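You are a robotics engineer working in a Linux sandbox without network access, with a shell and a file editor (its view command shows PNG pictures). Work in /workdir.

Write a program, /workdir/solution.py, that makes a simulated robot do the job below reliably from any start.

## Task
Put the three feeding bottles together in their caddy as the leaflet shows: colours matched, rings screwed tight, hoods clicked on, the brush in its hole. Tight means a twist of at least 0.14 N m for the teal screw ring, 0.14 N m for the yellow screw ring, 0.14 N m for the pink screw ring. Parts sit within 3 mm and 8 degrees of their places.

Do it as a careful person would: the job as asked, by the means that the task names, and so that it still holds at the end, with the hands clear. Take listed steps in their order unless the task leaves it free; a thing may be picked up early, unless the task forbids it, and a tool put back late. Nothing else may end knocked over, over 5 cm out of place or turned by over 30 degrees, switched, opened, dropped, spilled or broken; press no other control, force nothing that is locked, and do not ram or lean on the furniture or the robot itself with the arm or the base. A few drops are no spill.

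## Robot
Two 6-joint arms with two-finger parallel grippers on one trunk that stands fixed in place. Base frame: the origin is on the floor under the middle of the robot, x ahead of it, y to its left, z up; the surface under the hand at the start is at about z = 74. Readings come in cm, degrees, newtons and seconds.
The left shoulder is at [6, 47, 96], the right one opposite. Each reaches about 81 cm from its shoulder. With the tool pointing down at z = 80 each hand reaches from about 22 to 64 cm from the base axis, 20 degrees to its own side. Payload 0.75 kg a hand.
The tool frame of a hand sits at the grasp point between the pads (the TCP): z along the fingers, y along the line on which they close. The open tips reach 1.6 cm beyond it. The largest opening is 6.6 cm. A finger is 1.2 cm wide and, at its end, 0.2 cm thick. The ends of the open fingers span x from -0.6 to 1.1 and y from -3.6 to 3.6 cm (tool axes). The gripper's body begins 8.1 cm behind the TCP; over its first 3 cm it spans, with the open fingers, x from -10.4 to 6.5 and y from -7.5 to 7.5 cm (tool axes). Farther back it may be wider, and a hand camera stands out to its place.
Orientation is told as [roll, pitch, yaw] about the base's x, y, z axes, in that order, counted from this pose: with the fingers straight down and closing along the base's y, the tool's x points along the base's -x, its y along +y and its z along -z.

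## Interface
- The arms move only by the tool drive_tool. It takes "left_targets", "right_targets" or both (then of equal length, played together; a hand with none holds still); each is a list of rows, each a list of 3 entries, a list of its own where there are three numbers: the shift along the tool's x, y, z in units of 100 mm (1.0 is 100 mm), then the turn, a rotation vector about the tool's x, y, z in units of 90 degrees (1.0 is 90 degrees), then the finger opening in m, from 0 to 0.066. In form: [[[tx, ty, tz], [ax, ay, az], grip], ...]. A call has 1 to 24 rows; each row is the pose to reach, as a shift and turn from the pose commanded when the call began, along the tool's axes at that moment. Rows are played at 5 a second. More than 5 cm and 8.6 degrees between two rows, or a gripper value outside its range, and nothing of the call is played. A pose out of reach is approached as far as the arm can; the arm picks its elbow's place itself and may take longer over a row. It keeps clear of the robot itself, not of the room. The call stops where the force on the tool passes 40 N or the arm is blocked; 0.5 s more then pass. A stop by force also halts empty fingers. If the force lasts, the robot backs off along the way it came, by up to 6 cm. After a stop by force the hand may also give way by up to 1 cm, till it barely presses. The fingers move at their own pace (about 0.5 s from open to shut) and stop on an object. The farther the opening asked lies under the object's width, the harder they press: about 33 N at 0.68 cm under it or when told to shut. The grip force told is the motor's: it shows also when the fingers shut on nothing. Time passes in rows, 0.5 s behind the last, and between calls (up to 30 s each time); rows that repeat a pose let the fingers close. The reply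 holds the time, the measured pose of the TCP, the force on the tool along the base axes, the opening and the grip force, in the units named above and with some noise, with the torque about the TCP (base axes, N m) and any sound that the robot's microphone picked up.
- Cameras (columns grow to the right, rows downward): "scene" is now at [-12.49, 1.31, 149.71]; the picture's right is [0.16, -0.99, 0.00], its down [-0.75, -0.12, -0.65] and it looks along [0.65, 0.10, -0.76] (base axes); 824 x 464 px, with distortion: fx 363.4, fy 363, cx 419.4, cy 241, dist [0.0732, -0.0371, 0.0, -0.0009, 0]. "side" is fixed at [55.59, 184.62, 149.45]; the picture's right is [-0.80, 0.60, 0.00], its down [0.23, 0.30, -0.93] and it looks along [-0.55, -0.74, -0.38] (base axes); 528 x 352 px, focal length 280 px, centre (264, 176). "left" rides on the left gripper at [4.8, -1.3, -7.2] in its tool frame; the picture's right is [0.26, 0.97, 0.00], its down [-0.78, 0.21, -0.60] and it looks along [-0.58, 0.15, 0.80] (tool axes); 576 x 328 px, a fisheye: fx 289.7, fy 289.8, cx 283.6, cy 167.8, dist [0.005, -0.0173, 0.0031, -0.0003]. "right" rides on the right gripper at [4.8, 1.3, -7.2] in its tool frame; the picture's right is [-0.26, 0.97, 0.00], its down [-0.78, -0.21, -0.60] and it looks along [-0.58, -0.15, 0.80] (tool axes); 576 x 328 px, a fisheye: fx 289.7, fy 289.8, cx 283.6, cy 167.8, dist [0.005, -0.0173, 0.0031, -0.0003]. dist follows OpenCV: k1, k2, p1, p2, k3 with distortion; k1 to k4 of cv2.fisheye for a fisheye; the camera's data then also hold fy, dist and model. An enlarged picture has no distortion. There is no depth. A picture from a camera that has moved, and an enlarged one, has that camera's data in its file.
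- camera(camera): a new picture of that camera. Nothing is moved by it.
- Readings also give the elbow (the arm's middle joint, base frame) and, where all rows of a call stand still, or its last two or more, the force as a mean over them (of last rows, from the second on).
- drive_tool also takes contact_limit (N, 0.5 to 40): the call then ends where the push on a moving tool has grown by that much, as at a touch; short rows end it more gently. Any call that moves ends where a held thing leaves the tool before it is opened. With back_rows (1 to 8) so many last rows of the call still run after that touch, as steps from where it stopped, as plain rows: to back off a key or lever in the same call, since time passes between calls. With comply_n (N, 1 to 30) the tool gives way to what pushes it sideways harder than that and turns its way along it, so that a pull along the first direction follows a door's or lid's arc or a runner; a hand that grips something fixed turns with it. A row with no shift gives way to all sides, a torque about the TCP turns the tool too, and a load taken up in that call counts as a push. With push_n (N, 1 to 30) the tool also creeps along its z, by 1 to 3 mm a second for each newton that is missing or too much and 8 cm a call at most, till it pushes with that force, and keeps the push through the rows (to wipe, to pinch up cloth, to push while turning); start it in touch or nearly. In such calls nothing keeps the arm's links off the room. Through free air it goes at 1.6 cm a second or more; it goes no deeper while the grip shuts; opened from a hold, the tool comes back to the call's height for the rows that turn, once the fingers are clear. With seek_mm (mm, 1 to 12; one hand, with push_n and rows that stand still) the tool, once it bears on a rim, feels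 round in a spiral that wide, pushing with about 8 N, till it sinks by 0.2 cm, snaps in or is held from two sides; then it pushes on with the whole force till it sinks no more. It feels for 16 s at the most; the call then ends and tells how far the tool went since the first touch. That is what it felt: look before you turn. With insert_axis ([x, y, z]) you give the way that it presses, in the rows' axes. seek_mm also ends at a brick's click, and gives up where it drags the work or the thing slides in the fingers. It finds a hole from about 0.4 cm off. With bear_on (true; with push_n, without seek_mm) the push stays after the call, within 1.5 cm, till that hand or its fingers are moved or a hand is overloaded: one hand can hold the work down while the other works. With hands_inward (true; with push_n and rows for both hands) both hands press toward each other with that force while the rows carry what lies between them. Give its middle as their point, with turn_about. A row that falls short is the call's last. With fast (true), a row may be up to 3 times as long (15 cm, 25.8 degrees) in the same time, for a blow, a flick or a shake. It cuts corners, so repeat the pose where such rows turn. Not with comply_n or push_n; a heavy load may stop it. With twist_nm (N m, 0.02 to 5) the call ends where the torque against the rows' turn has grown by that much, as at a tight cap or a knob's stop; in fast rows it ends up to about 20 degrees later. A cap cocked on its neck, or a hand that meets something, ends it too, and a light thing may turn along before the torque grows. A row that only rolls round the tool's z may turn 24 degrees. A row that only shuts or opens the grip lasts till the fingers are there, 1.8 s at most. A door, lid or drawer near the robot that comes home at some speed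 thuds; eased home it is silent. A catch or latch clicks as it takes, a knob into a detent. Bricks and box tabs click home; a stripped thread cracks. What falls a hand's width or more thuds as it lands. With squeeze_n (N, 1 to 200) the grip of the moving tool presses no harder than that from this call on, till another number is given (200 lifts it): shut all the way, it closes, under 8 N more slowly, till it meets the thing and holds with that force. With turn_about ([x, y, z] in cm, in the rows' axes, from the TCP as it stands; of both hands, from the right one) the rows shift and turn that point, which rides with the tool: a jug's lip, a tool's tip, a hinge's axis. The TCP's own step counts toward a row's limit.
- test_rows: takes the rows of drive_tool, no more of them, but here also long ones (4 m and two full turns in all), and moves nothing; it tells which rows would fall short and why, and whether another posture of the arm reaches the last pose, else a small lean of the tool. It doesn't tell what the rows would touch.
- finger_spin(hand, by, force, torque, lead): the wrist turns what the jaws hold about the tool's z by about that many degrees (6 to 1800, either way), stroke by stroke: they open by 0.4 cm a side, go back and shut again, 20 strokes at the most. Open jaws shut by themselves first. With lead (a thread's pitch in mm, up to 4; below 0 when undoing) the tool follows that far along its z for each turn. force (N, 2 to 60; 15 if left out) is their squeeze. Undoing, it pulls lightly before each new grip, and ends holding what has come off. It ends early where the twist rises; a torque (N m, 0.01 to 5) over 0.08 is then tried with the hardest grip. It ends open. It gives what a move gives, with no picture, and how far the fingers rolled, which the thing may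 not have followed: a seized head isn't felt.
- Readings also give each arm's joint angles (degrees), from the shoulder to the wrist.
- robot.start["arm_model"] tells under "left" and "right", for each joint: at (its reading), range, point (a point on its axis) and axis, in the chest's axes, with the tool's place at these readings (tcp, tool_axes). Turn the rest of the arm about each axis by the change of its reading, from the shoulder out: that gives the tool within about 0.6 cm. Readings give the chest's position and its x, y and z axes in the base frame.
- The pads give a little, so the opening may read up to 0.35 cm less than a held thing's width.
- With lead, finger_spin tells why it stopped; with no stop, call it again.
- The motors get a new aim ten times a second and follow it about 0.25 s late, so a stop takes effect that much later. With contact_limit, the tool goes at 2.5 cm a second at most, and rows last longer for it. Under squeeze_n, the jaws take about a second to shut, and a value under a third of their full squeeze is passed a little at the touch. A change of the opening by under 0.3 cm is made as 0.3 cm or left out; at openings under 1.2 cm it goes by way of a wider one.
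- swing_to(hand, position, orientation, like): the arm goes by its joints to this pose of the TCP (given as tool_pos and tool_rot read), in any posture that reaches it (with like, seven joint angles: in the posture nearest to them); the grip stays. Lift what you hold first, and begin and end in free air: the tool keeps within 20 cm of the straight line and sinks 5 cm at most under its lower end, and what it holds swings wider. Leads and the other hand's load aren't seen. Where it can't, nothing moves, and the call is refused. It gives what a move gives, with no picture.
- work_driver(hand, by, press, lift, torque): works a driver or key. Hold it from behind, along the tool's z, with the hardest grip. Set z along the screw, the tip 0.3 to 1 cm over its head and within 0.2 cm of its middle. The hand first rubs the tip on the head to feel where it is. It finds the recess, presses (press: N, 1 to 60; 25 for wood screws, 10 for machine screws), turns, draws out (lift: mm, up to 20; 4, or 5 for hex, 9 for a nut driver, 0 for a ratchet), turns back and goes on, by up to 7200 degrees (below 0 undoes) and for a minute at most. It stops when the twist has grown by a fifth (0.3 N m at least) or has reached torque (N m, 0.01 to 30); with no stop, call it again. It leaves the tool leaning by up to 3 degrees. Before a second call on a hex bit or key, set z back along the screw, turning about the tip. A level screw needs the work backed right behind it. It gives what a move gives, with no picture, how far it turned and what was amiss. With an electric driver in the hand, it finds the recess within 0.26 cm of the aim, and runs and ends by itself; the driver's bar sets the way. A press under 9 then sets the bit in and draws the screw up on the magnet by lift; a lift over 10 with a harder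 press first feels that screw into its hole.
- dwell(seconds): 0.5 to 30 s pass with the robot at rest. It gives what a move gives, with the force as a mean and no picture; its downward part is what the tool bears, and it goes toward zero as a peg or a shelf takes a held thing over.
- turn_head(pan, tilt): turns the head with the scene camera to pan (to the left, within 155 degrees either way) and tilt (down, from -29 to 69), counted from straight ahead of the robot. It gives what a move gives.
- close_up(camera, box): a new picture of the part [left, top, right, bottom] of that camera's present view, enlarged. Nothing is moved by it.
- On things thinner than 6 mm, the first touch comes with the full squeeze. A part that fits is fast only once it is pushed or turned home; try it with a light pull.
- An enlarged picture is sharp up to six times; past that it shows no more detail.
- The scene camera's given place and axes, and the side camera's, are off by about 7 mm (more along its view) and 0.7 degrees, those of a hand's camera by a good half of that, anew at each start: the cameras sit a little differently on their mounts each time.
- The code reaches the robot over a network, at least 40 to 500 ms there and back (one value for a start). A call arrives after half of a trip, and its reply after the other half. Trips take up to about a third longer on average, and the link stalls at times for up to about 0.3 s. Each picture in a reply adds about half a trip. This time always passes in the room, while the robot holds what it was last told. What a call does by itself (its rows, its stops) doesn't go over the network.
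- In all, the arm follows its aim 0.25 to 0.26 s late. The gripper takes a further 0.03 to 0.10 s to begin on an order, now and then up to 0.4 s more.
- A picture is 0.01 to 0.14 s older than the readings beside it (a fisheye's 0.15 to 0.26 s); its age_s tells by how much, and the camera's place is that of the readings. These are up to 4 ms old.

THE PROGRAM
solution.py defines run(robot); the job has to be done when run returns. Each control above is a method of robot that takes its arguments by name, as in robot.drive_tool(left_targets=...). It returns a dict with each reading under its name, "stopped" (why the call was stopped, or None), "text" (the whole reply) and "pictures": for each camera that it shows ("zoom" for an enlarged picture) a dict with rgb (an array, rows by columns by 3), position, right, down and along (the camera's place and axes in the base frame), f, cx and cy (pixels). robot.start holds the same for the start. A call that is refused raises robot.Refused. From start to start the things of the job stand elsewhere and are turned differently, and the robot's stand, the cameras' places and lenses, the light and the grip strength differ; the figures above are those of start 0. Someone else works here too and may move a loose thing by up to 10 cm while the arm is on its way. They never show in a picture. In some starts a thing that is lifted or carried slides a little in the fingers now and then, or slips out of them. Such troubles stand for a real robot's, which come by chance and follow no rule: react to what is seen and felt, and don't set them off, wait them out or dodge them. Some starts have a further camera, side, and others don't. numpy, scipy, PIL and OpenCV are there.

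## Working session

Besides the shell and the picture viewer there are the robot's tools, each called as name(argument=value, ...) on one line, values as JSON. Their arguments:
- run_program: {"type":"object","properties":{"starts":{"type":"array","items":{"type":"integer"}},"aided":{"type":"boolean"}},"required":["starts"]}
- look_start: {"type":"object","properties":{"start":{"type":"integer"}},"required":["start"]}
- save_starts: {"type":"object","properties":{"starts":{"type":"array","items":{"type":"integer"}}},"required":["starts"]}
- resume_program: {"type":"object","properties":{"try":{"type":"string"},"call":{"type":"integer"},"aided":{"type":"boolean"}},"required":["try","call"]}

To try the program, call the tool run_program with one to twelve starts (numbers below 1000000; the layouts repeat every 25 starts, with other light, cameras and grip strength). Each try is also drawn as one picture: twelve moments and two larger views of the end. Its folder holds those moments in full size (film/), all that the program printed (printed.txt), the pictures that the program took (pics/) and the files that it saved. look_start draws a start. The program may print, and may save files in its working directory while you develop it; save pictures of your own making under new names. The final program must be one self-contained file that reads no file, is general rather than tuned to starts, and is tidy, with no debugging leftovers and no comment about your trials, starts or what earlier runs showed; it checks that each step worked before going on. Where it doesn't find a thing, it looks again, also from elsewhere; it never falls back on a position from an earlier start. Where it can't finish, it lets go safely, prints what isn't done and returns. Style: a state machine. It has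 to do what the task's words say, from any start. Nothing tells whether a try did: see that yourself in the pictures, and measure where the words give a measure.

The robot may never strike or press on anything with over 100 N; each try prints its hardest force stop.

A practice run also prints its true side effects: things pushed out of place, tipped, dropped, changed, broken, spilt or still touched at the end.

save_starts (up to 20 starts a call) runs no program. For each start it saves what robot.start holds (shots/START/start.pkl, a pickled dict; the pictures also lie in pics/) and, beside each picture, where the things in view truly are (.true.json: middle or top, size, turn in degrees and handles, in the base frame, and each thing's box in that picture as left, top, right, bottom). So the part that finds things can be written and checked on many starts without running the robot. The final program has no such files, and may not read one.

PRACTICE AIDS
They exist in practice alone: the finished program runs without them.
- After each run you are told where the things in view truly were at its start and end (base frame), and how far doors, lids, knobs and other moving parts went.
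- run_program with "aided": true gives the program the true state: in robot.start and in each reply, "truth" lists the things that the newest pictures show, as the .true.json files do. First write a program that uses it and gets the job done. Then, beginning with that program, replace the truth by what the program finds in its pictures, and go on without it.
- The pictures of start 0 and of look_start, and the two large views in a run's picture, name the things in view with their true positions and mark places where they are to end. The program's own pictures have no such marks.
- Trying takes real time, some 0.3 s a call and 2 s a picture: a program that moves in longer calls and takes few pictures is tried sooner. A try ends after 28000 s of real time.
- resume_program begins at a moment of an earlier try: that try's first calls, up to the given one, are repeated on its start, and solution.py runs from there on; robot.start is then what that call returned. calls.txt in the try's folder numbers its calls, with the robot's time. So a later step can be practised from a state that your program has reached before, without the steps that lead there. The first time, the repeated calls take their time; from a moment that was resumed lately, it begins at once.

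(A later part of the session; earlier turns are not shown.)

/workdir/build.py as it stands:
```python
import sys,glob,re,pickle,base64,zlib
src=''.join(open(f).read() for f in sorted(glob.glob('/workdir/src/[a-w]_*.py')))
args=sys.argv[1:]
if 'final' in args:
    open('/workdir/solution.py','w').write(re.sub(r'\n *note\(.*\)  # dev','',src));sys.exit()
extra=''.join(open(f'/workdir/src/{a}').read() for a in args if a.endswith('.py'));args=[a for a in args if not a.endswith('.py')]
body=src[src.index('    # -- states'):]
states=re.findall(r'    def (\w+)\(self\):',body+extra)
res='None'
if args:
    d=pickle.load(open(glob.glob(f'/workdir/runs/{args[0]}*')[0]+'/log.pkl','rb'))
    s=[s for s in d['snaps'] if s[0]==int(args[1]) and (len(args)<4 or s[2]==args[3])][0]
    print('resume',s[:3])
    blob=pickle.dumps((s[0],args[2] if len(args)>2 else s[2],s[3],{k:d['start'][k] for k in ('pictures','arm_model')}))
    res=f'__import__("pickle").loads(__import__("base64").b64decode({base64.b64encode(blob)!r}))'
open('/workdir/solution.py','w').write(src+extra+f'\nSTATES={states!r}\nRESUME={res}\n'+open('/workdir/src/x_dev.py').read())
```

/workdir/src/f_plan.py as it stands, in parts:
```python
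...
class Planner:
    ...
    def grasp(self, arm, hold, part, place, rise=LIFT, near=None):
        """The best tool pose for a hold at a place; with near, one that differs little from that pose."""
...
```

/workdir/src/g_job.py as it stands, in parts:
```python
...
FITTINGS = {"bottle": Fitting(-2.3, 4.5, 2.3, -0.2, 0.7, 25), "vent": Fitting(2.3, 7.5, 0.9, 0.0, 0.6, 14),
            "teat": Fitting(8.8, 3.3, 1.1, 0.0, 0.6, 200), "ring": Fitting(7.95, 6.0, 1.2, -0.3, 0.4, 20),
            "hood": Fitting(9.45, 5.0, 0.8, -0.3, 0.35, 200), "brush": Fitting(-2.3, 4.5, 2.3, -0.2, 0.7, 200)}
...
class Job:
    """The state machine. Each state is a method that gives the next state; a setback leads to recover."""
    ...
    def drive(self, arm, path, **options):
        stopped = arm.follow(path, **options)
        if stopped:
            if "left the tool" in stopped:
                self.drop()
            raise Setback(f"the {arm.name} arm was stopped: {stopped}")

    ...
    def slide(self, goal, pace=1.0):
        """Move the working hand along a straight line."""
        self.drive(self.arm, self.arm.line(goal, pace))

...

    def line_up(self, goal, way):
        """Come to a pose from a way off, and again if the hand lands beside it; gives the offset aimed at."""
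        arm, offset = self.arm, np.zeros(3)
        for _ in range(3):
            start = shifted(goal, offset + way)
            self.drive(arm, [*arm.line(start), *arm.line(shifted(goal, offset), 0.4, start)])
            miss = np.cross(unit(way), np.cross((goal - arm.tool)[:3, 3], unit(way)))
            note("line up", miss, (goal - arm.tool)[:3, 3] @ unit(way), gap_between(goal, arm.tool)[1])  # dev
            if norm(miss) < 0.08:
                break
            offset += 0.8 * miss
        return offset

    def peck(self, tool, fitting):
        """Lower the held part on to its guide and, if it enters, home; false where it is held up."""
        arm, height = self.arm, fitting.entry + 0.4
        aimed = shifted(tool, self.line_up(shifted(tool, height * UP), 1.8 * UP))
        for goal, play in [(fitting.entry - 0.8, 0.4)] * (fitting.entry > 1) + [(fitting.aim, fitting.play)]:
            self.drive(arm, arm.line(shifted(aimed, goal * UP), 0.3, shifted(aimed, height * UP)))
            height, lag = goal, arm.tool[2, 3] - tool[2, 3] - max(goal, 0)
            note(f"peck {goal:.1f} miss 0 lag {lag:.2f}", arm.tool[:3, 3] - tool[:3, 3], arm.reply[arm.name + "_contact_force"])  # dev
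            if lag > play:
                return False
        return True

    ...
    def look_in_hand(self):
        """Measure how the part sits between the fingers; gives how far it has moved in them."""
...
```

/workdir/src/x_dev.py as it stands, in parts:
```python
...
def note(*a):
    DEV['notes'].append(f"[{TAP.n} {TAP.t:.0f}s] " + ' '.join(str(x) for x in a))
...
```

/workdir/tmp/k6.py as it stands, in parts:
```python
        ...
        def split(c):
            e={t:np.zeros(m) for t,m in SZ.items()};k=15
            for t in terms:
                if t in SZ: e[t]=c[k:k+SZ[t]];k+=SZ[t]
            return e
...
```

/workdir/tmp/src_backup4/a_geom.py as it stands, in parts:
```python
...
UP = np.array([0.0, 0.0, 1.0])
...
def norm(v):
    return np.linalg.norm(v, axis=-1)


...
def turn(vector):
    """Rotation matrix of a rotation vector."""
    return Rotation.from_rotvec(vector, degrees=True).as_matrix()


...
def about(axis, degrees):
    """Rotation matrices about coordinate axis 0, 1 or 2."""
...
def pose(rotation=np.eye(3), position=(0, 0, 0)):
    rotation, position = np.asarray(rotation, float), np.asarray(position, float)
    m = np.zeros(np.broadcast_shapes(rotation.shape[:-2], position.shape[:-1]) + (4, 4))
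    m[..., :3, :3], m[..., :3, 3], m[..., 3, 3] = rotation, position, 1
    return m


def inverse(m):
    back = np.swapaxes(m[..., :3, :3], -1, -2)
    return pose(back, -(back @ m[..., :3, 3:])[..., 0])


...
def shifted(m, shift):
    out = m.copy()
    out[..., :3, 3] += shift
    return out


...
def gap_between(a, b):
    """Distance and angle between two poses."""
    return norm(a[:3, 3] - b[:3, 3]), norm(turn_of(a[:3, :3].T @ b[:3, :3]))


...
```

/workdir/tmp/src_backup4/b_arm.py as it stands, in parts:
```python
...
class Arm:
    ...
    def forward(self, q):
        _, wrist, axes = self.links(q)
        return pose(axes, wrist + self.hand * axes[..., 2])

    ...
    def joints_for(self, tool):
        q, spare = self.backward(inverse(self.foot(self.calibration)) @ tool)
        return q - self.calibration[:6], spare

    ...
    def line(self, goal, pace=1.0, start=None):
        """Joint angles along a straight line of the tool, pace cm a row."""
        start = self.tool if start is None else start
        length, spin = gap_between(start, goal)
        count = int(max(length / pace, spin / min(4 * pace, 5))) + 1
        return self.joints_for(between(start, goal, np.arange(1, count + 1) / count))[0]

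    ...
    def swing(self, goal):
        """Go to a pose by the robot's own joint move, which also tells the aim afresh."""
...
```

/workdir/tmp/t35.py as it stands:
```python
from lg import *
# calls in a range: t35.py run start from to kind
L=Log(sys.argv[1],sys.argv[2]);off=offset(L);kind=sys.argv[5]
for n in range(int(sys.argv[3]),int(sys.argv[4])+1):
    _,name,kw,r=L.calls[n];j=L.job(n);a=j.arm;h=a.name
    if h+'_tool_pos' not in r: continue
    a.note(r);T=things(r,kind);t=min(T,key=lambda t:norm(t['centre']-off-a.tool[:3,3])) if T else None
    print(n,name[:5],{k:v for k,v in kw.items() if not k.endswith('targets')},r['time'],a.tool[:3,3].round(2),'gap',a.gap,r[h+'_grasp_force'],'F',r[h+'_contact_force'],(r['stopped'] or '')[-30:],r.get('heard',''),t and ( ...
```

```bash
cd /workdir && cp -r src tmp/src_backup5 && python3 - <<'E'
import re
p='src/g_job.py';s=open(p).read()
old=s[s.index("    def line_up(self"):s.index("    def peck(self")]
new='''    def line_up(self, goal):
        """Come down to a pose, and again if the hand lands beside it; gives the offset to aim at from there on."""
        arm, offset = self.arm, np.zeros(3)
        for _ in range(3):
            start = shifted(goal, offset + 1.8 * UP)
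            self.drive(arm, [*arm.line(start), *arm.line(shifted(goal, offset), 0.4, start)])
            miss = (goal - arm.tool)[:3, 3]
            note("line up", miss, -miss[2], gap_between(goal, arm.tool)[1])  # dev
            offset[2] = np.clip(offset[2] + miss[2], -0.8, 0.5)
            if norm(miss[:2]) < 0.08:
                break
            offset[:2] += 0.8 * miss[:2]
        return offset

'''
s=s.replace(old,new).replace("self.line_up(shifted(tool, height * UP), 1.8 * UP)","self.line_up(shifted(tool, height * UP))")
open(p,'w').write(s)
E
grep -n "line_up" src/g_job.py
cat > src/x_wob.py <<'E'

def _wobble(self, aimed, tilt, radius, force, turns=4, step=40):
    arm = self.arm
    lags = []
    for k in range(turns):
        height = arm.tool[2, 3] - self.true_z
        if height < 0.3: break
        pivot = pose(position=self.place[:3, 3] + height * UP)
        tools = []
        az = np.arange(0, 360 + 2 * step + 1, step)
        for a, s in zip(az, np.minimum(1, np.minimum(np.arange(1, len(az) + 1), np.arange(len(az))[::-1]) / 2)):
            d = about(2, a + 100 * k)[:, 0]
            tools.append(shifted(pivot @ pose(turn(s * tilt * np.cross(UP, d))) @ inverse(pivot) @ shifted(aimed, height * UP), s * radius * d))
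        self.drive(arm, arm.joints_for(np.array(tools))[0], press=force)
        lags.append(round(arm.tool[2, 3] - self.true_z, 2))
    return lags

def _seek(self, mm, force):
    arm = self.arm
    axis = (-UP @ arm.forward(arm.aim)[:3, :3]).tolist()
    t0 = arm.reply['time']
    r = self.robot.drive_tool(**{arm.name + '_targets': [[[0, 0, 0], [0, 0, 0], arm.opening / 100]] * 4}, push_n=force, seek_mm=mm, insert_axis=axis)
    arm.note(r); print('   ', r['stopped'], '|', r['text'][:r['text'].find('time')][:300], f"{r['time'] - t0:.0f}s")
    lag = arm.tool[2, 3] - self.true_z
    self.after = _truth(self)
    arm.swing(arm.tool)
    return [round(lag, 2)]

def _truth(self):
    T = self.arm.reply['truth']; s = self.place[:3, 3]; out = ''
    for key in ('bottle', 'tube', 'teat', 'ring'):
        c = [t for t in T if t['name'].split()[-1] == key]
        if c:
            t = min(c, key=lambda t: norm(np.array(t['centre'])[:2] - s[:2])); out += f" {key[:2]}{(np.array(t['centre']) - s)[:2 + (key == 'ring')].round(1).tolist()}t{t['tilt']}"
    return out.replace(', ', ' ')

def experiment(self):
    arm, part, fitting = self.arm, self.part, FITTINGS[self.part.kind]
    for how, offset in TRIALS:
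        tool = shifted(self.planner.grasp(arm, self.hold, part, self.place, 0, near=arm.tool), [*offset, 0])
        height = fitting.entry + 0.4; self.true_z = tool[2, 3]
        aimed = shifted(tool, self.line_up(shifted(tool, height * UP)))
        before = _truth(self)
        self.drive(arm, arm.line(shifted(aimed, 0.0 * UP), 0.3, shifted(aimed, height * UP)))
        first = arm.tool[2, 3] - tool[2, 3]; touch = _truth(self)
        lags = [] if first < 0.3 else _seek(self, *how[1:]) if how[0] == 'seek' else _wobble(self, aimed, *how)
        print(how, offset, f'{first:.2f}', [float(x) for x in lags], before, '\n    touch', touch, '\n    ->', _truth(self) if first > .3 else '')
        self.slide(shifted(tool, (fitting.entry + 3) * UP), 0.7)
        self.look_in_hand()
Job.experiment = experiment
E
cat > src/x_par.py <<'E'

TRIALS = [(('seek', 4, 5), o) for o in [(0, 0), (0.25, 0), (0, 0.25), (-0.25, 0), (0, -0.25)]]
E
python3 build.py x_wob.py x_par.py 021_start45 1120 experiment
```

```text
111:    def line_up(self, goal):
128:        aimed = shifted(tool, self.line_up(shifted(tool, height * UP)))
resume (1120, 2201.2, 'insert')
```

resume_program(try="021_start45", call=1120, aided=true)

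```text
start 45: the program ran to its end; ended at 2299 s after 39 calls; force stops 0; side effects: feeders pink is still touched; feeders pink ring is still touched; picture: runs/023_start45/film.png
truly, at the start (base frame, cm): teal feeding bottle middle [61.3, 40.5, 79.4], turned -150.0 degrees; vent tube middle [34.1, 38.7, 77.7], turned 168.0 degrees; bottle teat middle [50.0, 36.9, 76.6], turned -99.0 degrees; yellow feeding bottle middle [72.9, 29.1, 76.6], turned 86.0 degrees; vent tube middle [32.5, 29.9, 75.7], turned -119.0 degrees; bottle teat middle [29.8, -1.6, 76.5], turned -75.0 degrees; pink feeding bottle middle [33.0, 17.2, 80.4], turned 166.0 degrees; vent tube middle [62.7, -2.1, 76.3], turned -170.0 degrees; bottle teat middle [44.7, -20.5, 77.0], turned -92.0 degrees; teat brush middle [38.5, -13.0, 80.9], turned -90.0 degrees; teal screw ring middle [53.2, -23.1, 76.3], turned -54.0 degrees; teal teat hood middle [31.8, -38.4, 76.6], turned -125.0 degrees; yellow screw ring middle [37.5, -20.6, 76.3], turned 96.0 degrees; yellow teat hood middle [37.6, -8.1, 77.1], turned -91.0 degrees; pink screw ring middle [36.8, 5.7, 76.3], turned -121.0 degrees; pink teat hood middle [58.0, -38.2, 76.7], turned -40.0 degrees
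truly, at the end (base frame, cm): teal feeding bottle middle [53.6, 10.3, 81.1], turned 124.0 degrees; bottle teat middle [53.6, 10.4, 88.8], turned -161.0 degrees; yellow feeding bottle middle [53.6, 1.9, 81.1], turned 122.0 degrees; vent tube middle [53.6, 1.9, 84.0], turned 10.0 degrees; bottle teat middle [53.6, 1.8, 88.8], turned 38.0 degrees; pink feeding bottle middle [53.6, -7.8, 85.3], turned 140.0 degrees; vent tube middle [53.6, -7.3, 88.3], turned 71.0 degrees; bottle teat middle [53.6, -6.6, 92.9], turned -109.0 degrees; teat brush middle [38.5, -13.0, 80.9], turned -90.0 degrees; teal screw ring middle [53.6, 10.3, 86.7], turned 34.0 degrees; teal teat hood middle [31.8, -38.4, 76.6], turned -125.0 degrees; yellow screw ring middle [53.6, 1.9, 86.7], turned -80.0 degrees; yellow teat hood middle [37.6, -8.1, 77.1], turned -91.0 degrees; pink screw ring middle [53.6, -6.8, 91.4], turned -150.0 degrees; pink teat hood middle [58.0, -38.3, 76.7], turned -39.0 degrees; bottle caddy middle [53.1, -0.5, 76.5], turned -90.0 degrees
('seek', 4, 5) (0, 0) 0.21 []  bo[-0.1 0.1]t0 tu[-0.1 0.0]t0 te[-0.2 0.1]t0 ri[-0.3 0.1 2.8]t1 
    touch  bo[-0.0 0.1]t0 tu[-0.0 0.1]t0 te[-0.0 0.1]t0 ri[-0.0 0.1 1.3]t0 
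    -> 
('seek', 4, 5) (0.25, 0) 0.19 []  bo[-0.2 0.0]t0 tu[-0.3 0.0]t0 te[-0.3 0.1]t0 ri[-0.3 0.0 2.5]t0 
    touch  bo[-0.0 0.0]t1 tu[-0.0 0.0]t1 te[-0.0 0.1]t1 ri[-0.0 0.1 1.3]t1 
    -> 
    None |  17s
('seek', 4, 5) (0, 0.25) 1.69 [0.83]  bo[-0.2 0.6]t0 tu[-0.2 0.6]t0 te[-0.2 0.6]t0 ri[-0.2 0.6 3.6]t0 
    touch  bo[0.2 0.4]t4 tu[0.3 0.2]t4 te[0.6 0.0]t4 ri[0.5 0.1 3.5]t4 
    ->  bo[0.1 0.1]t10 tu[0.2 -0.4]t10 te[0.3 -1.2]t10 ri[0.3 -0.9 3.1]t10
('seek', 4, 5) (-0.25, 0) 0.28 []  bo[-0.2 0.0]t1 tu[-0.2 0.0]t1 te[-0.3 -0.1]t1 ri[-0.3 -0.1 2.8]t1 
    touch  bo[-0.3 0.0]t1 tu[-0.4 0.0]t1 te[-0.5 -0.1]t1 ri[-0.4 0.0 1.3]t2 
    -> 
    None |  17s
('seek', 4, 5) (0, -0.25) 1.64 [1.75]  bo[-0.1 -0.8]t7 tu[-0.1 -0.4]t7 te[-0.1 0.1]t7 ri[-0.1 -0.1 3.3]t7 
    touch  bo[-0.1 -0.5]t10 tu[-0.1 0.0]t10 te[-0.0 0.9]t10 ri[-0.0 0.6 3.2]t10 
    ->  bo[-0.3 -0.8]t8 tu[-0.3 -0.4]t8 te[-0.3 0.3]t8 ri[-0.3 0.1 3.3]t8
calls 1159 time 2299 cpu 5 views 5
```

```bash
cd /workdir/tmp && export OMP_NUM_THREADS=1 OPENBLAS_NUM_THREADS=1; cat t33.py; grep -n "move orange brush" ../runs/021_start*/notes.txt | cut -c1-150; n=$(grep -n "move orange brush" ../runs/021_start43*/notes.txt | head -1 | cut -d: -f1); sed -n "$n,\$p" ../runs/021_start43*/notes.txt | cut -c1-170 | head -70
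```

```text
from lg import *
# one line per pick of a kind
run,kind=sys.argv[1],sys.argv[2]
for st in sys.argv[3:]:
    L=Log(run,st);off=offset(L);out='';on=False
    for line in L.d['notes']:
        n=int(line[1:].split()[0]);w=line.split('] ',1)[1]
        if w.startswith('move '):
            if on: print(out)
            ww=w.split();on=ww[2]==kind;out=f'{st}:{n} {ww[3][0]}{ww[4]}{"r" if ww[5]!="0" else ""} w{ww[6]} h{ww[8][0]}';paint=ww[1]
        if not on: continue
        if w.startswith(('gripped','in hand','peck','line up','in place','SETBACK')):
            j=L.job(n-1);p=j.part
        if w.startswith('gripped'):
            t=nearest(L.calls[n-1][3],kind,paint,p.middle+off);out+=f' t{t["tilt"] if t else "?"} g{w.split()[1]}'
        if w.startswith('in hand'):
            mv=np.array(re.findall(r'moved \[([-\d\. ]+)\]',w)[0].split(),float);out+=f' H{norm(mv):.1f}/{float(w.split("] ")[-1].split()[0]):.0f}/{w.split("share ")[1][1:4]}'
        if w.startswith('peck'):
            h=float(w.split()[1]);lag=float(w.split()[5])
            if h>0 or FITTINGS[p.kind].entry<=1:
                r=L.calls[n-1][3];seat=j.place[:3,3]+off
                t=nearest(r,p.kind,p.paint,seat+5*UP);b=nearest(r,'bottle',None,seat) if p.kind not in('bottle','brush') else None
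                c=np.array(b['centre']) if b else seat
                ah=unit((j.place[:3,3]-(j.arm.tool@j.arm.camera_mount())[:3,3])*[1,1,0])
                if t: e=t['centre']-c;out+=f' [{e@ah:.2f} {e@np.cross(UP,ah):.2f} t{t["tilt"]}]'
            out+=f' {lag:.1f}'
        if w.startswith('in place') and p.kind==kind and 'STATE review' not in out: out+=' P'+'/'.join(w.split('across ')[1].split()[0:5:2])
        if w.startswith('STATE review') or w.startswith('STATE screw'): print(out);on=False
        if w.startswith('SETBACK'): out+=' !'+('left' if 'left the tool' in w else ' '.join(w.split()[4:7]))
    if on: print(out)
../runs/021_start41/notes.txt:461:[1109 2210s] move orange brush right 35 0 1.2 hole 2 [ 53.34 -13.58  75.7 ]
../runs/021_start42/notes.txt:446:[1022 1791s] move orange brush right 35 0 1.2 hole 2 [53.76 -8.56 75.7 ]
../runs/021_start43/notes.txt:452:[1054 1929s] move orange brush right 45 0 1.2 hole 2 [ 53.81 -23.41  75.7 ]
../runs/021_start44/notes.txt:507:[1130 2445s] move orange brush right 35 0 1.2 hole 2 [53.8  -3.11 75.7 ]
../runs/021_start46/notes.txt:478:[1140 2074s] move orange brush right 35 0 1.2 hole 2 [53.69 -7.95 75.7 ]
../runs/021_start47/notes.txt:429:[1046 1906s] move orange brush right 35 0 1.2 hole 2 [ 53.61 -17.75  75.7 ]
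../runs/021_start48/notes.txt:550:[1256 2154s] move orange brush right 35 0 1.2 hole 2 [58.86 -2.7  75.7 ]
../runs/021_start49/notes.txt:448:[1075 2049s] move orange brush right 35 0 1.2 hole 2 [ 53.11 -13.31  75.7 ]
../runs/021_start54/notes.txt:439:[1026 1976s] move orange brush right 35 0 1.2 hole 2 [53.16 -8.02 75.7 ]
../runs/021_start55/notes.txt:397:[962 1862s] move orange brush right 35 0 1.2 hole 2 [ 53.97 -18.16  75.7 ]
../runs/021_start56/notes.txt:475:[1118 2000s] move orange brush right 35 0 1.2 hole 2 [ 54.45 -13.01  75.7 ]
[1054 1929s] move orange brush right 45 0 1.2 hole 2 [ 53.81 -23.41  75.7 ]
[1054 1929s] STATE inspect orange brush
[1058 1943s] follow orange brush [ 38.97 -23.63  74.94] [ 0.01 -0.01  1.  ] moved [ 0.22 -0.56  0.05] share 0.71 cover 0.84 sight 0.88
[1061 1948s] follow orange brush [ 38.74 -23.13  74.99] [ 0. -0.  1.] moved [-0.24  0.54  0.05] share 0.59 cover 0.86 sight 0.88
[1061 1948s] STATE take orange brush
[1064 1951s] follow orange brush [ 38.74 -23.14  74.99] [0. 0. 1.] moved [-0.    0.01 -0.  ] share 0.56 cover 0.86 sight 0.88
[1070 1958s] gripped 1.04 of 1.2 miss 0.15 [0.09 0.06 0.13]
[1073 1961s] in hand [ 3.74 -0.02  4.48] [-0.7   0.01 -0.71] moved [-0.21 -0.02  0.15] 0.5 share 0.76 gap 1.04
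[1073 1961s] STATE carry orange brush
[1078 1977s] caddy? 130 [0.02 0.03 0.01]
[1081 1980s] in hand [3.77 0.03 4.39] [-0.74 -0.01 -0.67] moved [ 0.02  0.04 -0.1 ] 3.4 share 0.73 gap 1.04
[1084 1983s] in hand [3.77 0.03 4.37] [-0.76 -0.01 -0.65] moved [ 0.01  0.01 -0.02] 1.0 share 0.73 gap 1.04
[1084 1983s] STATE insert orange brush
[1085 1986s] line up [ 0.05  0.06 -0.  ] 0.07604801864474098 0.4109717350982202
[1086 1988s] peck 1.5 miss 0 lag 0.75 [ 0.14 -0.01  2.25] [-8.1, -2.5, 9.9]
[1089 1990s] in hand [3.8  0.1  4.29] [-0.78 -0.03 -0.62] moved [ 0.02  0.06 -0.07] 2.4 share 0.79 gap 1.04
[1090 1993s] line up [ 0.03  0.12 -0.  ] 0.05222270375026028 0.43931295904858153
[1091 1995s] line up [ 0.02 -0.07  0.  ] 0.06258659512860731 0.35939050445378695
[1092 1997s] peck 1.5 miss 0 lag 0.84 [0.31 0.14 2.34] [-12.7, -3.3, 11.4]
[1095 2000s] in hand [3.8  0.12 4.27] [-0.79 -0.04 -0.61] moved [ 0.    0.02 -0.03] 1.1 share 0.79 gap 1.04
[1096 2003s] line up [ 0.14  0.08 -0.  ] 0.22935883638186283 0.6233468644091892
[1097 2005s] line up [-0.14  0.1   0.  ] 0.15644842152792648 0.48657193721140324
[1098 2007s] line up [ 0.05 -0.18  0.  ] -0.07472760594194483 0.38137228657170086
[1099 2009s] peck 1.5 miss 0 lag 0.93 [0.31 0.08 2.43] [-12.3, -3.9, 9.3]
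[1102 2012s] in hand [3.81 0.11 4.24] [-0.8  -0.04 -0.6 ] moved [ 0.01 -0.01 -0.02] 0.7 share 0.80 gap 1.04
[1103 2014s] line up [ 0.01  0.15 -0.  ] 0.08913858037740852 0.467385123636461
[1104 2016s] line up [ 0.11 -0.07  0.  ] 0.15892357533682855 0.44708932230451004
[1105 2018s] line up [-0.13 -0.01  0.  ] -0.024436341347083612 0.7015869418864592
[1106 2020s] peck 1.5 miss 0 lag 0.05 [0.04 0.   1.55] [-10.6, -2.4, 1.6]
[1107 2022s] peck -0.2 miss 0 lag 0.81 [0.15 0.05 0.81] [-13.6, -4.4, 12.6]
[1110 2025s] in hand [3.84 0.15 4.19] [-0.8  -0.04 -0.6 ] moved [ 0.03  0.04 -0.05] 0.5 share 0.75 gap 1.04
[1111 2028s] line up [ 0.11  0.06 -0.  ] 0.1537029733471087 0.4823011870788766
[1112 2030s] line up [ 0.05  0.09 -0.  ] 0.22384354697689446 0.3749272157694768
[1113 2032s] line up [-0.08 -0.04  0.  ] 0.17063021021297686 0.32164505693809664
[1114 2034s] peck 1.5 miss 0 lag 0.98 [0.31 0.15 2.48] [-9.0, -3.2, 10.7]
[1117 2037s] in hand [3.84 0.12 4.19] [-0.8  -0.03 -0.6 ] moved [ 0.   -0.03 -0.01] 0.4 share 0.74 gap 1.04
[1118 2039s] line up [ 0.02  0.1  -0.  ] 0.17376055114517897 0.31555963267793957
[1119 2041s] line up [ 0.21 -0.04  0.  ] 0.20663262169151153 0.5969297215978812
[1120 2044s] line up [-0.1  0.1  0. ] 0.23286359045945915 0.7135799238390238
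[1121 2045s] peck 1.5 miss 0 lag 0.83 [ 0.18 -0.02  2.33] [-16.1, -5.2, 12.4]
[1124 2048s] in hand [3.83 0.15 4.19] [-0.8  -0.04 -0.6 ] moved [-0.    0.03  0.  ] 0.5 share 0.76 gap 1.04
[1125 2050s] line up [ 0.12  0.03 -0.  ] 0.11137534436224428 0.4723532624132981
[1126 2052s] line up [ 0.1   0.01 -0.  ] 0.2720287408089064 0.5056064803154334
[1127 2055s] line up [-0.07 -0.01  0.  ] 0.03863673723157035 0.5586179894773942
[1128 2056s] peck 1.5 miss 0 lag 0.93 [0.36 0.04 2.43] [-11.8, -4.3, 10.3]
[1131 2059s] in hand [3.83 0.13 4.18] [-0.81 -0.04 -0.59] moved [-0.01 -0.02 -0.  ] 0.5 share 0.72 gap 1.04
[1132 2062s] line up [ 0.12  0.13 -0.  ] 0.1569856566118375 0.39295604702578335
[1133 2064s] line up [ 0.03 -0.09  0.  ] -0.05568533446026436 0.48782786431209624
[1134 2066s] line up [-0.1   0.11  0.  ] 0.06436024288389319 0.4469209123906184
[1135 2068s] peck 1.5 miss 0 lag 0.02 [ 0.18 -0.09  1.52] [-10.9, -2.4, 2.8]
[1136 2070s] peck -0.2 miss 0 lag 0.73 [0.25 0.02 0.73] [-15.1, -4.4, 12.7]
[1139 2073s] in hand [3.7  0.03 4.38] [-0.76 -0.01 -0.65] moved [-0.13 -0.1   0.2 ] 4.8 share 0.58 gap 1.04
[1140 2078s] line up [ 0.09  0.01 -0.  ] 0.05438157176176617 0.5279496796540163
[1141 2080s] line up [ 0.06  0.05 -0.  ] 0.1542134239592059 0.2951927996499763
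[1142 2082s] line up [-0.04  0.13  0.  ] 0.26329540129846407 0.47892368655515644
[1143 2083s] peck 1.5 miss 0 lag 0.92 [0.19 0.03 2.42] [-9.5, -4.5, 12.0]
[1146 2086s] in hand [4.19 0.09 4.38] [-0.78 -0.02 -0.63] moved [ 0.49  0.06 -0.  ] 2.0 share 0.79 gap 1.04
[1147 2089s] line up [ 0.13  0.15 -0.  ] 0.18928511516209312 0.4883935515061787
[1148 2091s] line up [-0.01 -0.03  0.  ] -0.07281708733469827 0.5383493474538567
[1149 2093s] peck 1.5 miss 0 lag 0.54 [0.24 0.14 2.04] [-11.0, -3.4, 6.3]
[1152 2095s] in hand [4.19 0.07 4.34] [-0.79 -0.02 -0.61] moved [-0.   -0.02 -0.04] 1.2 share 0.78 gap 1.04
[1152 2095s] SETBACK the orange brush does not go into its place
[1152 2095s] STATE recover orange brush
[1153 2098s] STATE set_aside orange brush
[1156 2107s] STATE set_down orange brush
[1161 2114s] follow orange brush [ 35.42 -32.33  75.65] [1.   0.   0.06] moved [ 0.28 -0.05  0.01] share 0.86 cover 0.84 sight 1.00
[1161 2114s] STATE choose orange brush
[1161 2114s] STATE search orange brush
[1167 2132s] search orange brush True [ 39.11 -32.36  75.78] lost []
[1167 2132s] STATE choose orange brush
```

```bash
cd /workdir/tmp && export OMP_NUM_THREADS=1 OPENBLAS_NUM_THREADS=1; python3 t33.py 21 brush 41 42 43 44 46 47 48 49 54 55 56 | cut -c1-600; python3 t33.py 20 brush 32 37 38 | cut -c1-400; cat sh.py; python3 t35.py 21 43 1064 1089 brush | cut -c1-170
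```

```text
41:1109 r35 w1.2 h2 t0 g1.06 H0.1/1/.87 H0.0/0/.72 [0.12 -0.13 t1] 0.8 H0.1/1/.76 [0.17 0.06 t2] 1.0 H0.0/1/.80 [0.03 -0.42 t3] 0.2 0.2 P0.25/0.2/0.68
42:1022 r35 w1.2 h2 t0 g1.04 H0.0/1/.83 H0.1/1/.64 [0.11 -0.08 t1] -0.1 0.0 P0.33/4.7/0.77
43:1054 r45 w1.2 h2 t0 g1.04 H0.3/0/.76 H0.1/3/.73 H0.0/1/.73 [-0.54 -0.24 t5] 0.8 H0.1/2/.79 [-0.51 -0.15 t7] 0.8 H0.0/1/.79 [-0.48 -0.37 t8] 0.9 H0.0/1/.80 [-0.95 -0.20 t9] 0.1 0.8 H0.1/0/.75 [-0.83 -0.46 t8] 1.0 H0.0/0/.74 [-0.89 -0.33 t8] 0.8 H0.0/0/.76 [-0.45 -0.28 t8] 0.9 H0.0/0/.72 [-0.89 -0.01 t9] 0.0 0.7 H0.3/5/.58 [-0.42 -0.50 t4] 0.9 H0.5/2/.79 [-0.51 -0.15 t3] 0.5 H0.0/1/.78 !does not go
44:1130 r35 w1.2 h2 t7 g1.05 H0.1/1/.90 H0.3/2/.71 [-0.06 0.07 t1] -0.0 0.1 P0.21/0.8/0.81
46:1140 r35 w1.2 h2 t0 g1.04 H0.1/2/.74 H0.1/1/.64 [0.07 -0.04 t1] 0.0 -0.0 P0.28/3.6/0.78
47:1046 r35 w1.2 h2 t0 g1.04 H0.2/0/.77 H0.0/0/.69 [-0.12 0.26 t1] 0.0 -0.1 P0.18/3.4/0.72
48:1256 r35 w1.2 h2 t0 g1.04 H0.1/2/.85 H0.0/1/.72 [0.08 0.03 t1] 0.9 H0.1/1/.72 [0.21 0.07 t0] 0.9 H0.0/1/.74 [-0.06 -0.01 t1] 0.9 H0.0/0/.75 [-0.15 0.04 t1] 0.1 0.1 P0.18/0.3/0.71
49:1075 r35 w1.2 h2 t0 g1.05 H0.2/4/.59 H0.1/3/.66 H0.0/1/.71 [0.13 -0.22 t0] 0.8 H0.0/0/.73 [0.25 0.08 t0] 0.1 0.1 P0.44/2.1/0.75 P0.28/0.7/0.49
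54:1026 r35 w1.2 h2 t0 g1.05 H0.5/4/.81 H0.0/1/.64 [-0.36 0.08 t3] -0.0 -0.0 P0.21/4.5/0.78
55:962 r35 w1.2 h2 t0 g1.04 H0.2/0/.82 H0.1/1/.71 [0.12 -0.05 t0] 0.1 0.1 P0.22/1.9/0.77
56:1118 r35 w1.2 h2 t0 g1.02 H0.2/0/.94 H0.0/1/.74 [0.12 0.06 t1] 0.1 0.0 P0.18/3.2/0.80
32:1272 r35 w1.2 h2 t0 g1.06 H0.1/0/.85 H0.0/1/.69 [0.28 -0.02 t0] 0.3 0.1 P0.27/2.8/0.76
37:1117 r35 w1.2 h2 t0 g1.07 H0.4/5/.70 H0.1/2/.70 H0.0/0/.71 [-0.67 -0.02 t5] -0.1 0.1 P0.15/0.4/0.80
38:1338 r35 w1.2 h2 t0 g1.04 H0.2/0/.79 H0.0/0/.69 [-0.15 0.11 t1] -0.1 0.0 P0.06/0.8/0.69
from lg import *
# usage: sh.py run start cols size n... (suffix o: overlay of next snapshot)
L=Log(sys.argv[1],sys.argv[2]);ims=[]
for a in sys.argv[5:]:
    n=int(a.rstrip('om'));S=[x for x in L.d['snaps'] if x[0]>=n][0];j=L.job(S[0],S[2]);v=L.view(n,j)
    if a[-1]=='o':
        if j.held is not None: j.part.pose=v.tool@j.held
        im=overlay(v,j.scene,.15)
    elif a[-1]=='m': im=painted(v)[::-1,::-1]
    else: im=v.rgb[::-1,::-1]
    im=np.ascontiguousarray(im);cv2.putText(im,a,(5,30),0,1,(0,0,255),2);ims.append(im)
grid(ims,int(sys.argv[3]),size=int(sys.argv[4]))
1065 drive {} 1952.1 [ 39.55 -20.92  83.05] gap 6.6 0.0 F [-0.4, -1.1, 1.3]   (array([ 38.95, -23.21,  80.89]), 0)
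1066 drive {} 1953.0 [ 39.51 -21.03  82.7 ] gap 6.6 0.0 F [0.6, 1.3, 1.9]   (array([ 38.95, -23.21,  80.89]), 0)
1067 drive {} 1954.6 [ 38.88 -22.87  80.88] gap 6.6 0.1 F [8.5, 8.0, -3.9]   (array([ 38.95, -23.21,  80.89]), 0)
1068 drive {} 1955.4 [ 38.85 -22.95  80.83] gap 6.6 0.0 F [7.9, 8.3, -4.4]   (array([ 38.95, -23.21,  80.89]), 0)
1069 drive {} 1956.3 [ 38.9  -22.88  80.9 ] gap 6.6 0.0 F [-7.1, -6.6, 2.3]   (array([ 38.95, -23.21,  80.89]), 0)
1070 drive {'squeeze_n': 200} 1958.1 [ 38.89 -22.93  80.85] gap 1.04 33.4 F [-5.5, -5.2, 1.8]   (array([ 39.05, -23.21,  80.89]), 0)
1071 drive {} 1959.5 [ 38.97 -22.74  84.06] gap 1.04 33.4 F [0.7, 1.2, -3.9]   (array([ 39.05, -23.01,  84.19]), 0)
1072 dwell {'seconds': 0.5} 1960.7 [ 38.98 -22.73  84.11] gap 1.04 33.2 F [1.8, 0.9, -4.7]   (array([ 39.05, -23.01,  84.19]), 0)
1074 drive {} 1966.8 [ 42.47 -24.26  91.47] gap 1.04 33.3 F [-5.2, -3.9, 1.3]   (array([ 42.85, -24.51,  91.29]), 57)
1075 drive {} 1972.2 [ 47.85 -29.23  85.65] gap 1.04 33.2 F [-10.3, -1.9, 0.2]   (array([ 48.05, -28.91,  85.59]), 53)
1076 drive {} 1975.7 [ 51.85 -33.49  84.29] gap 1.04 32.8 F [-5.6, 0.2, 3.0]   (array([ 51.95, -33.21,  84.39]), 15)
1077 dwell {'seconds': 0.5} 1976.8 [ 51.86 -33.49  84.28] gap 1.04 33.6 F [-5.6, 0.2, 2.7]   (array([ 51.95, -33.21,  84.39]), 15)
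1079 drive {} 1979.2 [ 54.21 -23.95  86.37] gap 1.04 32.4 F [10.6, 2.1, -3.2]   (array([ 54.25, -23.61,  86.39]), 0)
1080 dwell {'seconds': 0.5} 1980.3 [ 54.29 -23.94  86.43] gap 1.04 33.0 F [10.7, 1.7, -3.5]   (array([ 54.25, -23.61,  86.49]), 0)
1082 drive {} 1982.3 [ 54.19 -24.09  85.86] gap 1.04 32.5 F [0.9, 1.5, 2.2]   (array([ 54.25, -23.81,  85.89]), 4)
1083 dwell {'seconds': 0.5} 1983.4 [ 54.17 -24.12  85.82] gap 1.04 32.6 F [0.9, -0.1, 1.7]   (array([ 54.25, -23.81,  85.89]), 4)
1085 drive {} 1985.9 [ 54.16 -24.13  84.04] gap 1.04 32.4 F [-2.0, -0.5, 2.5]   (array([ 54.25, -23.81,  84.09]), 5)
1086 drive {} 1987.6 [ 54.34 -24.07  83.66] gap 1.04 33.0 F [-8.1, -2.5, 9.9]   (array([ 54.35, -23.71,  83.79]), 5)
1087 drive {} 1989.2 [ 54.41 -24.11  87.12] gap 1.04 33.1 F [0.5, 0.2, -3.3]   (array([ 54.45, -23.81,  87.19]), 4)
1088 dwell {'seconds': 0.5} 1990.4 [ 54.43 -24.1   87.2 ] gap 1.04 33.2 F [1.1, 0.9, -3.8]   (array([ 54.45, -23.81,  87.29]), 4)
```

```bash
cd /workdir/tmp && export OMP_NUM_THREADS=1 OPENBLAS_NUM_THREADS=1; python3 sh.py 21 43 3 520 1073 1081 1102 1073o 1081o 1102o
```

```text
(no output)
```

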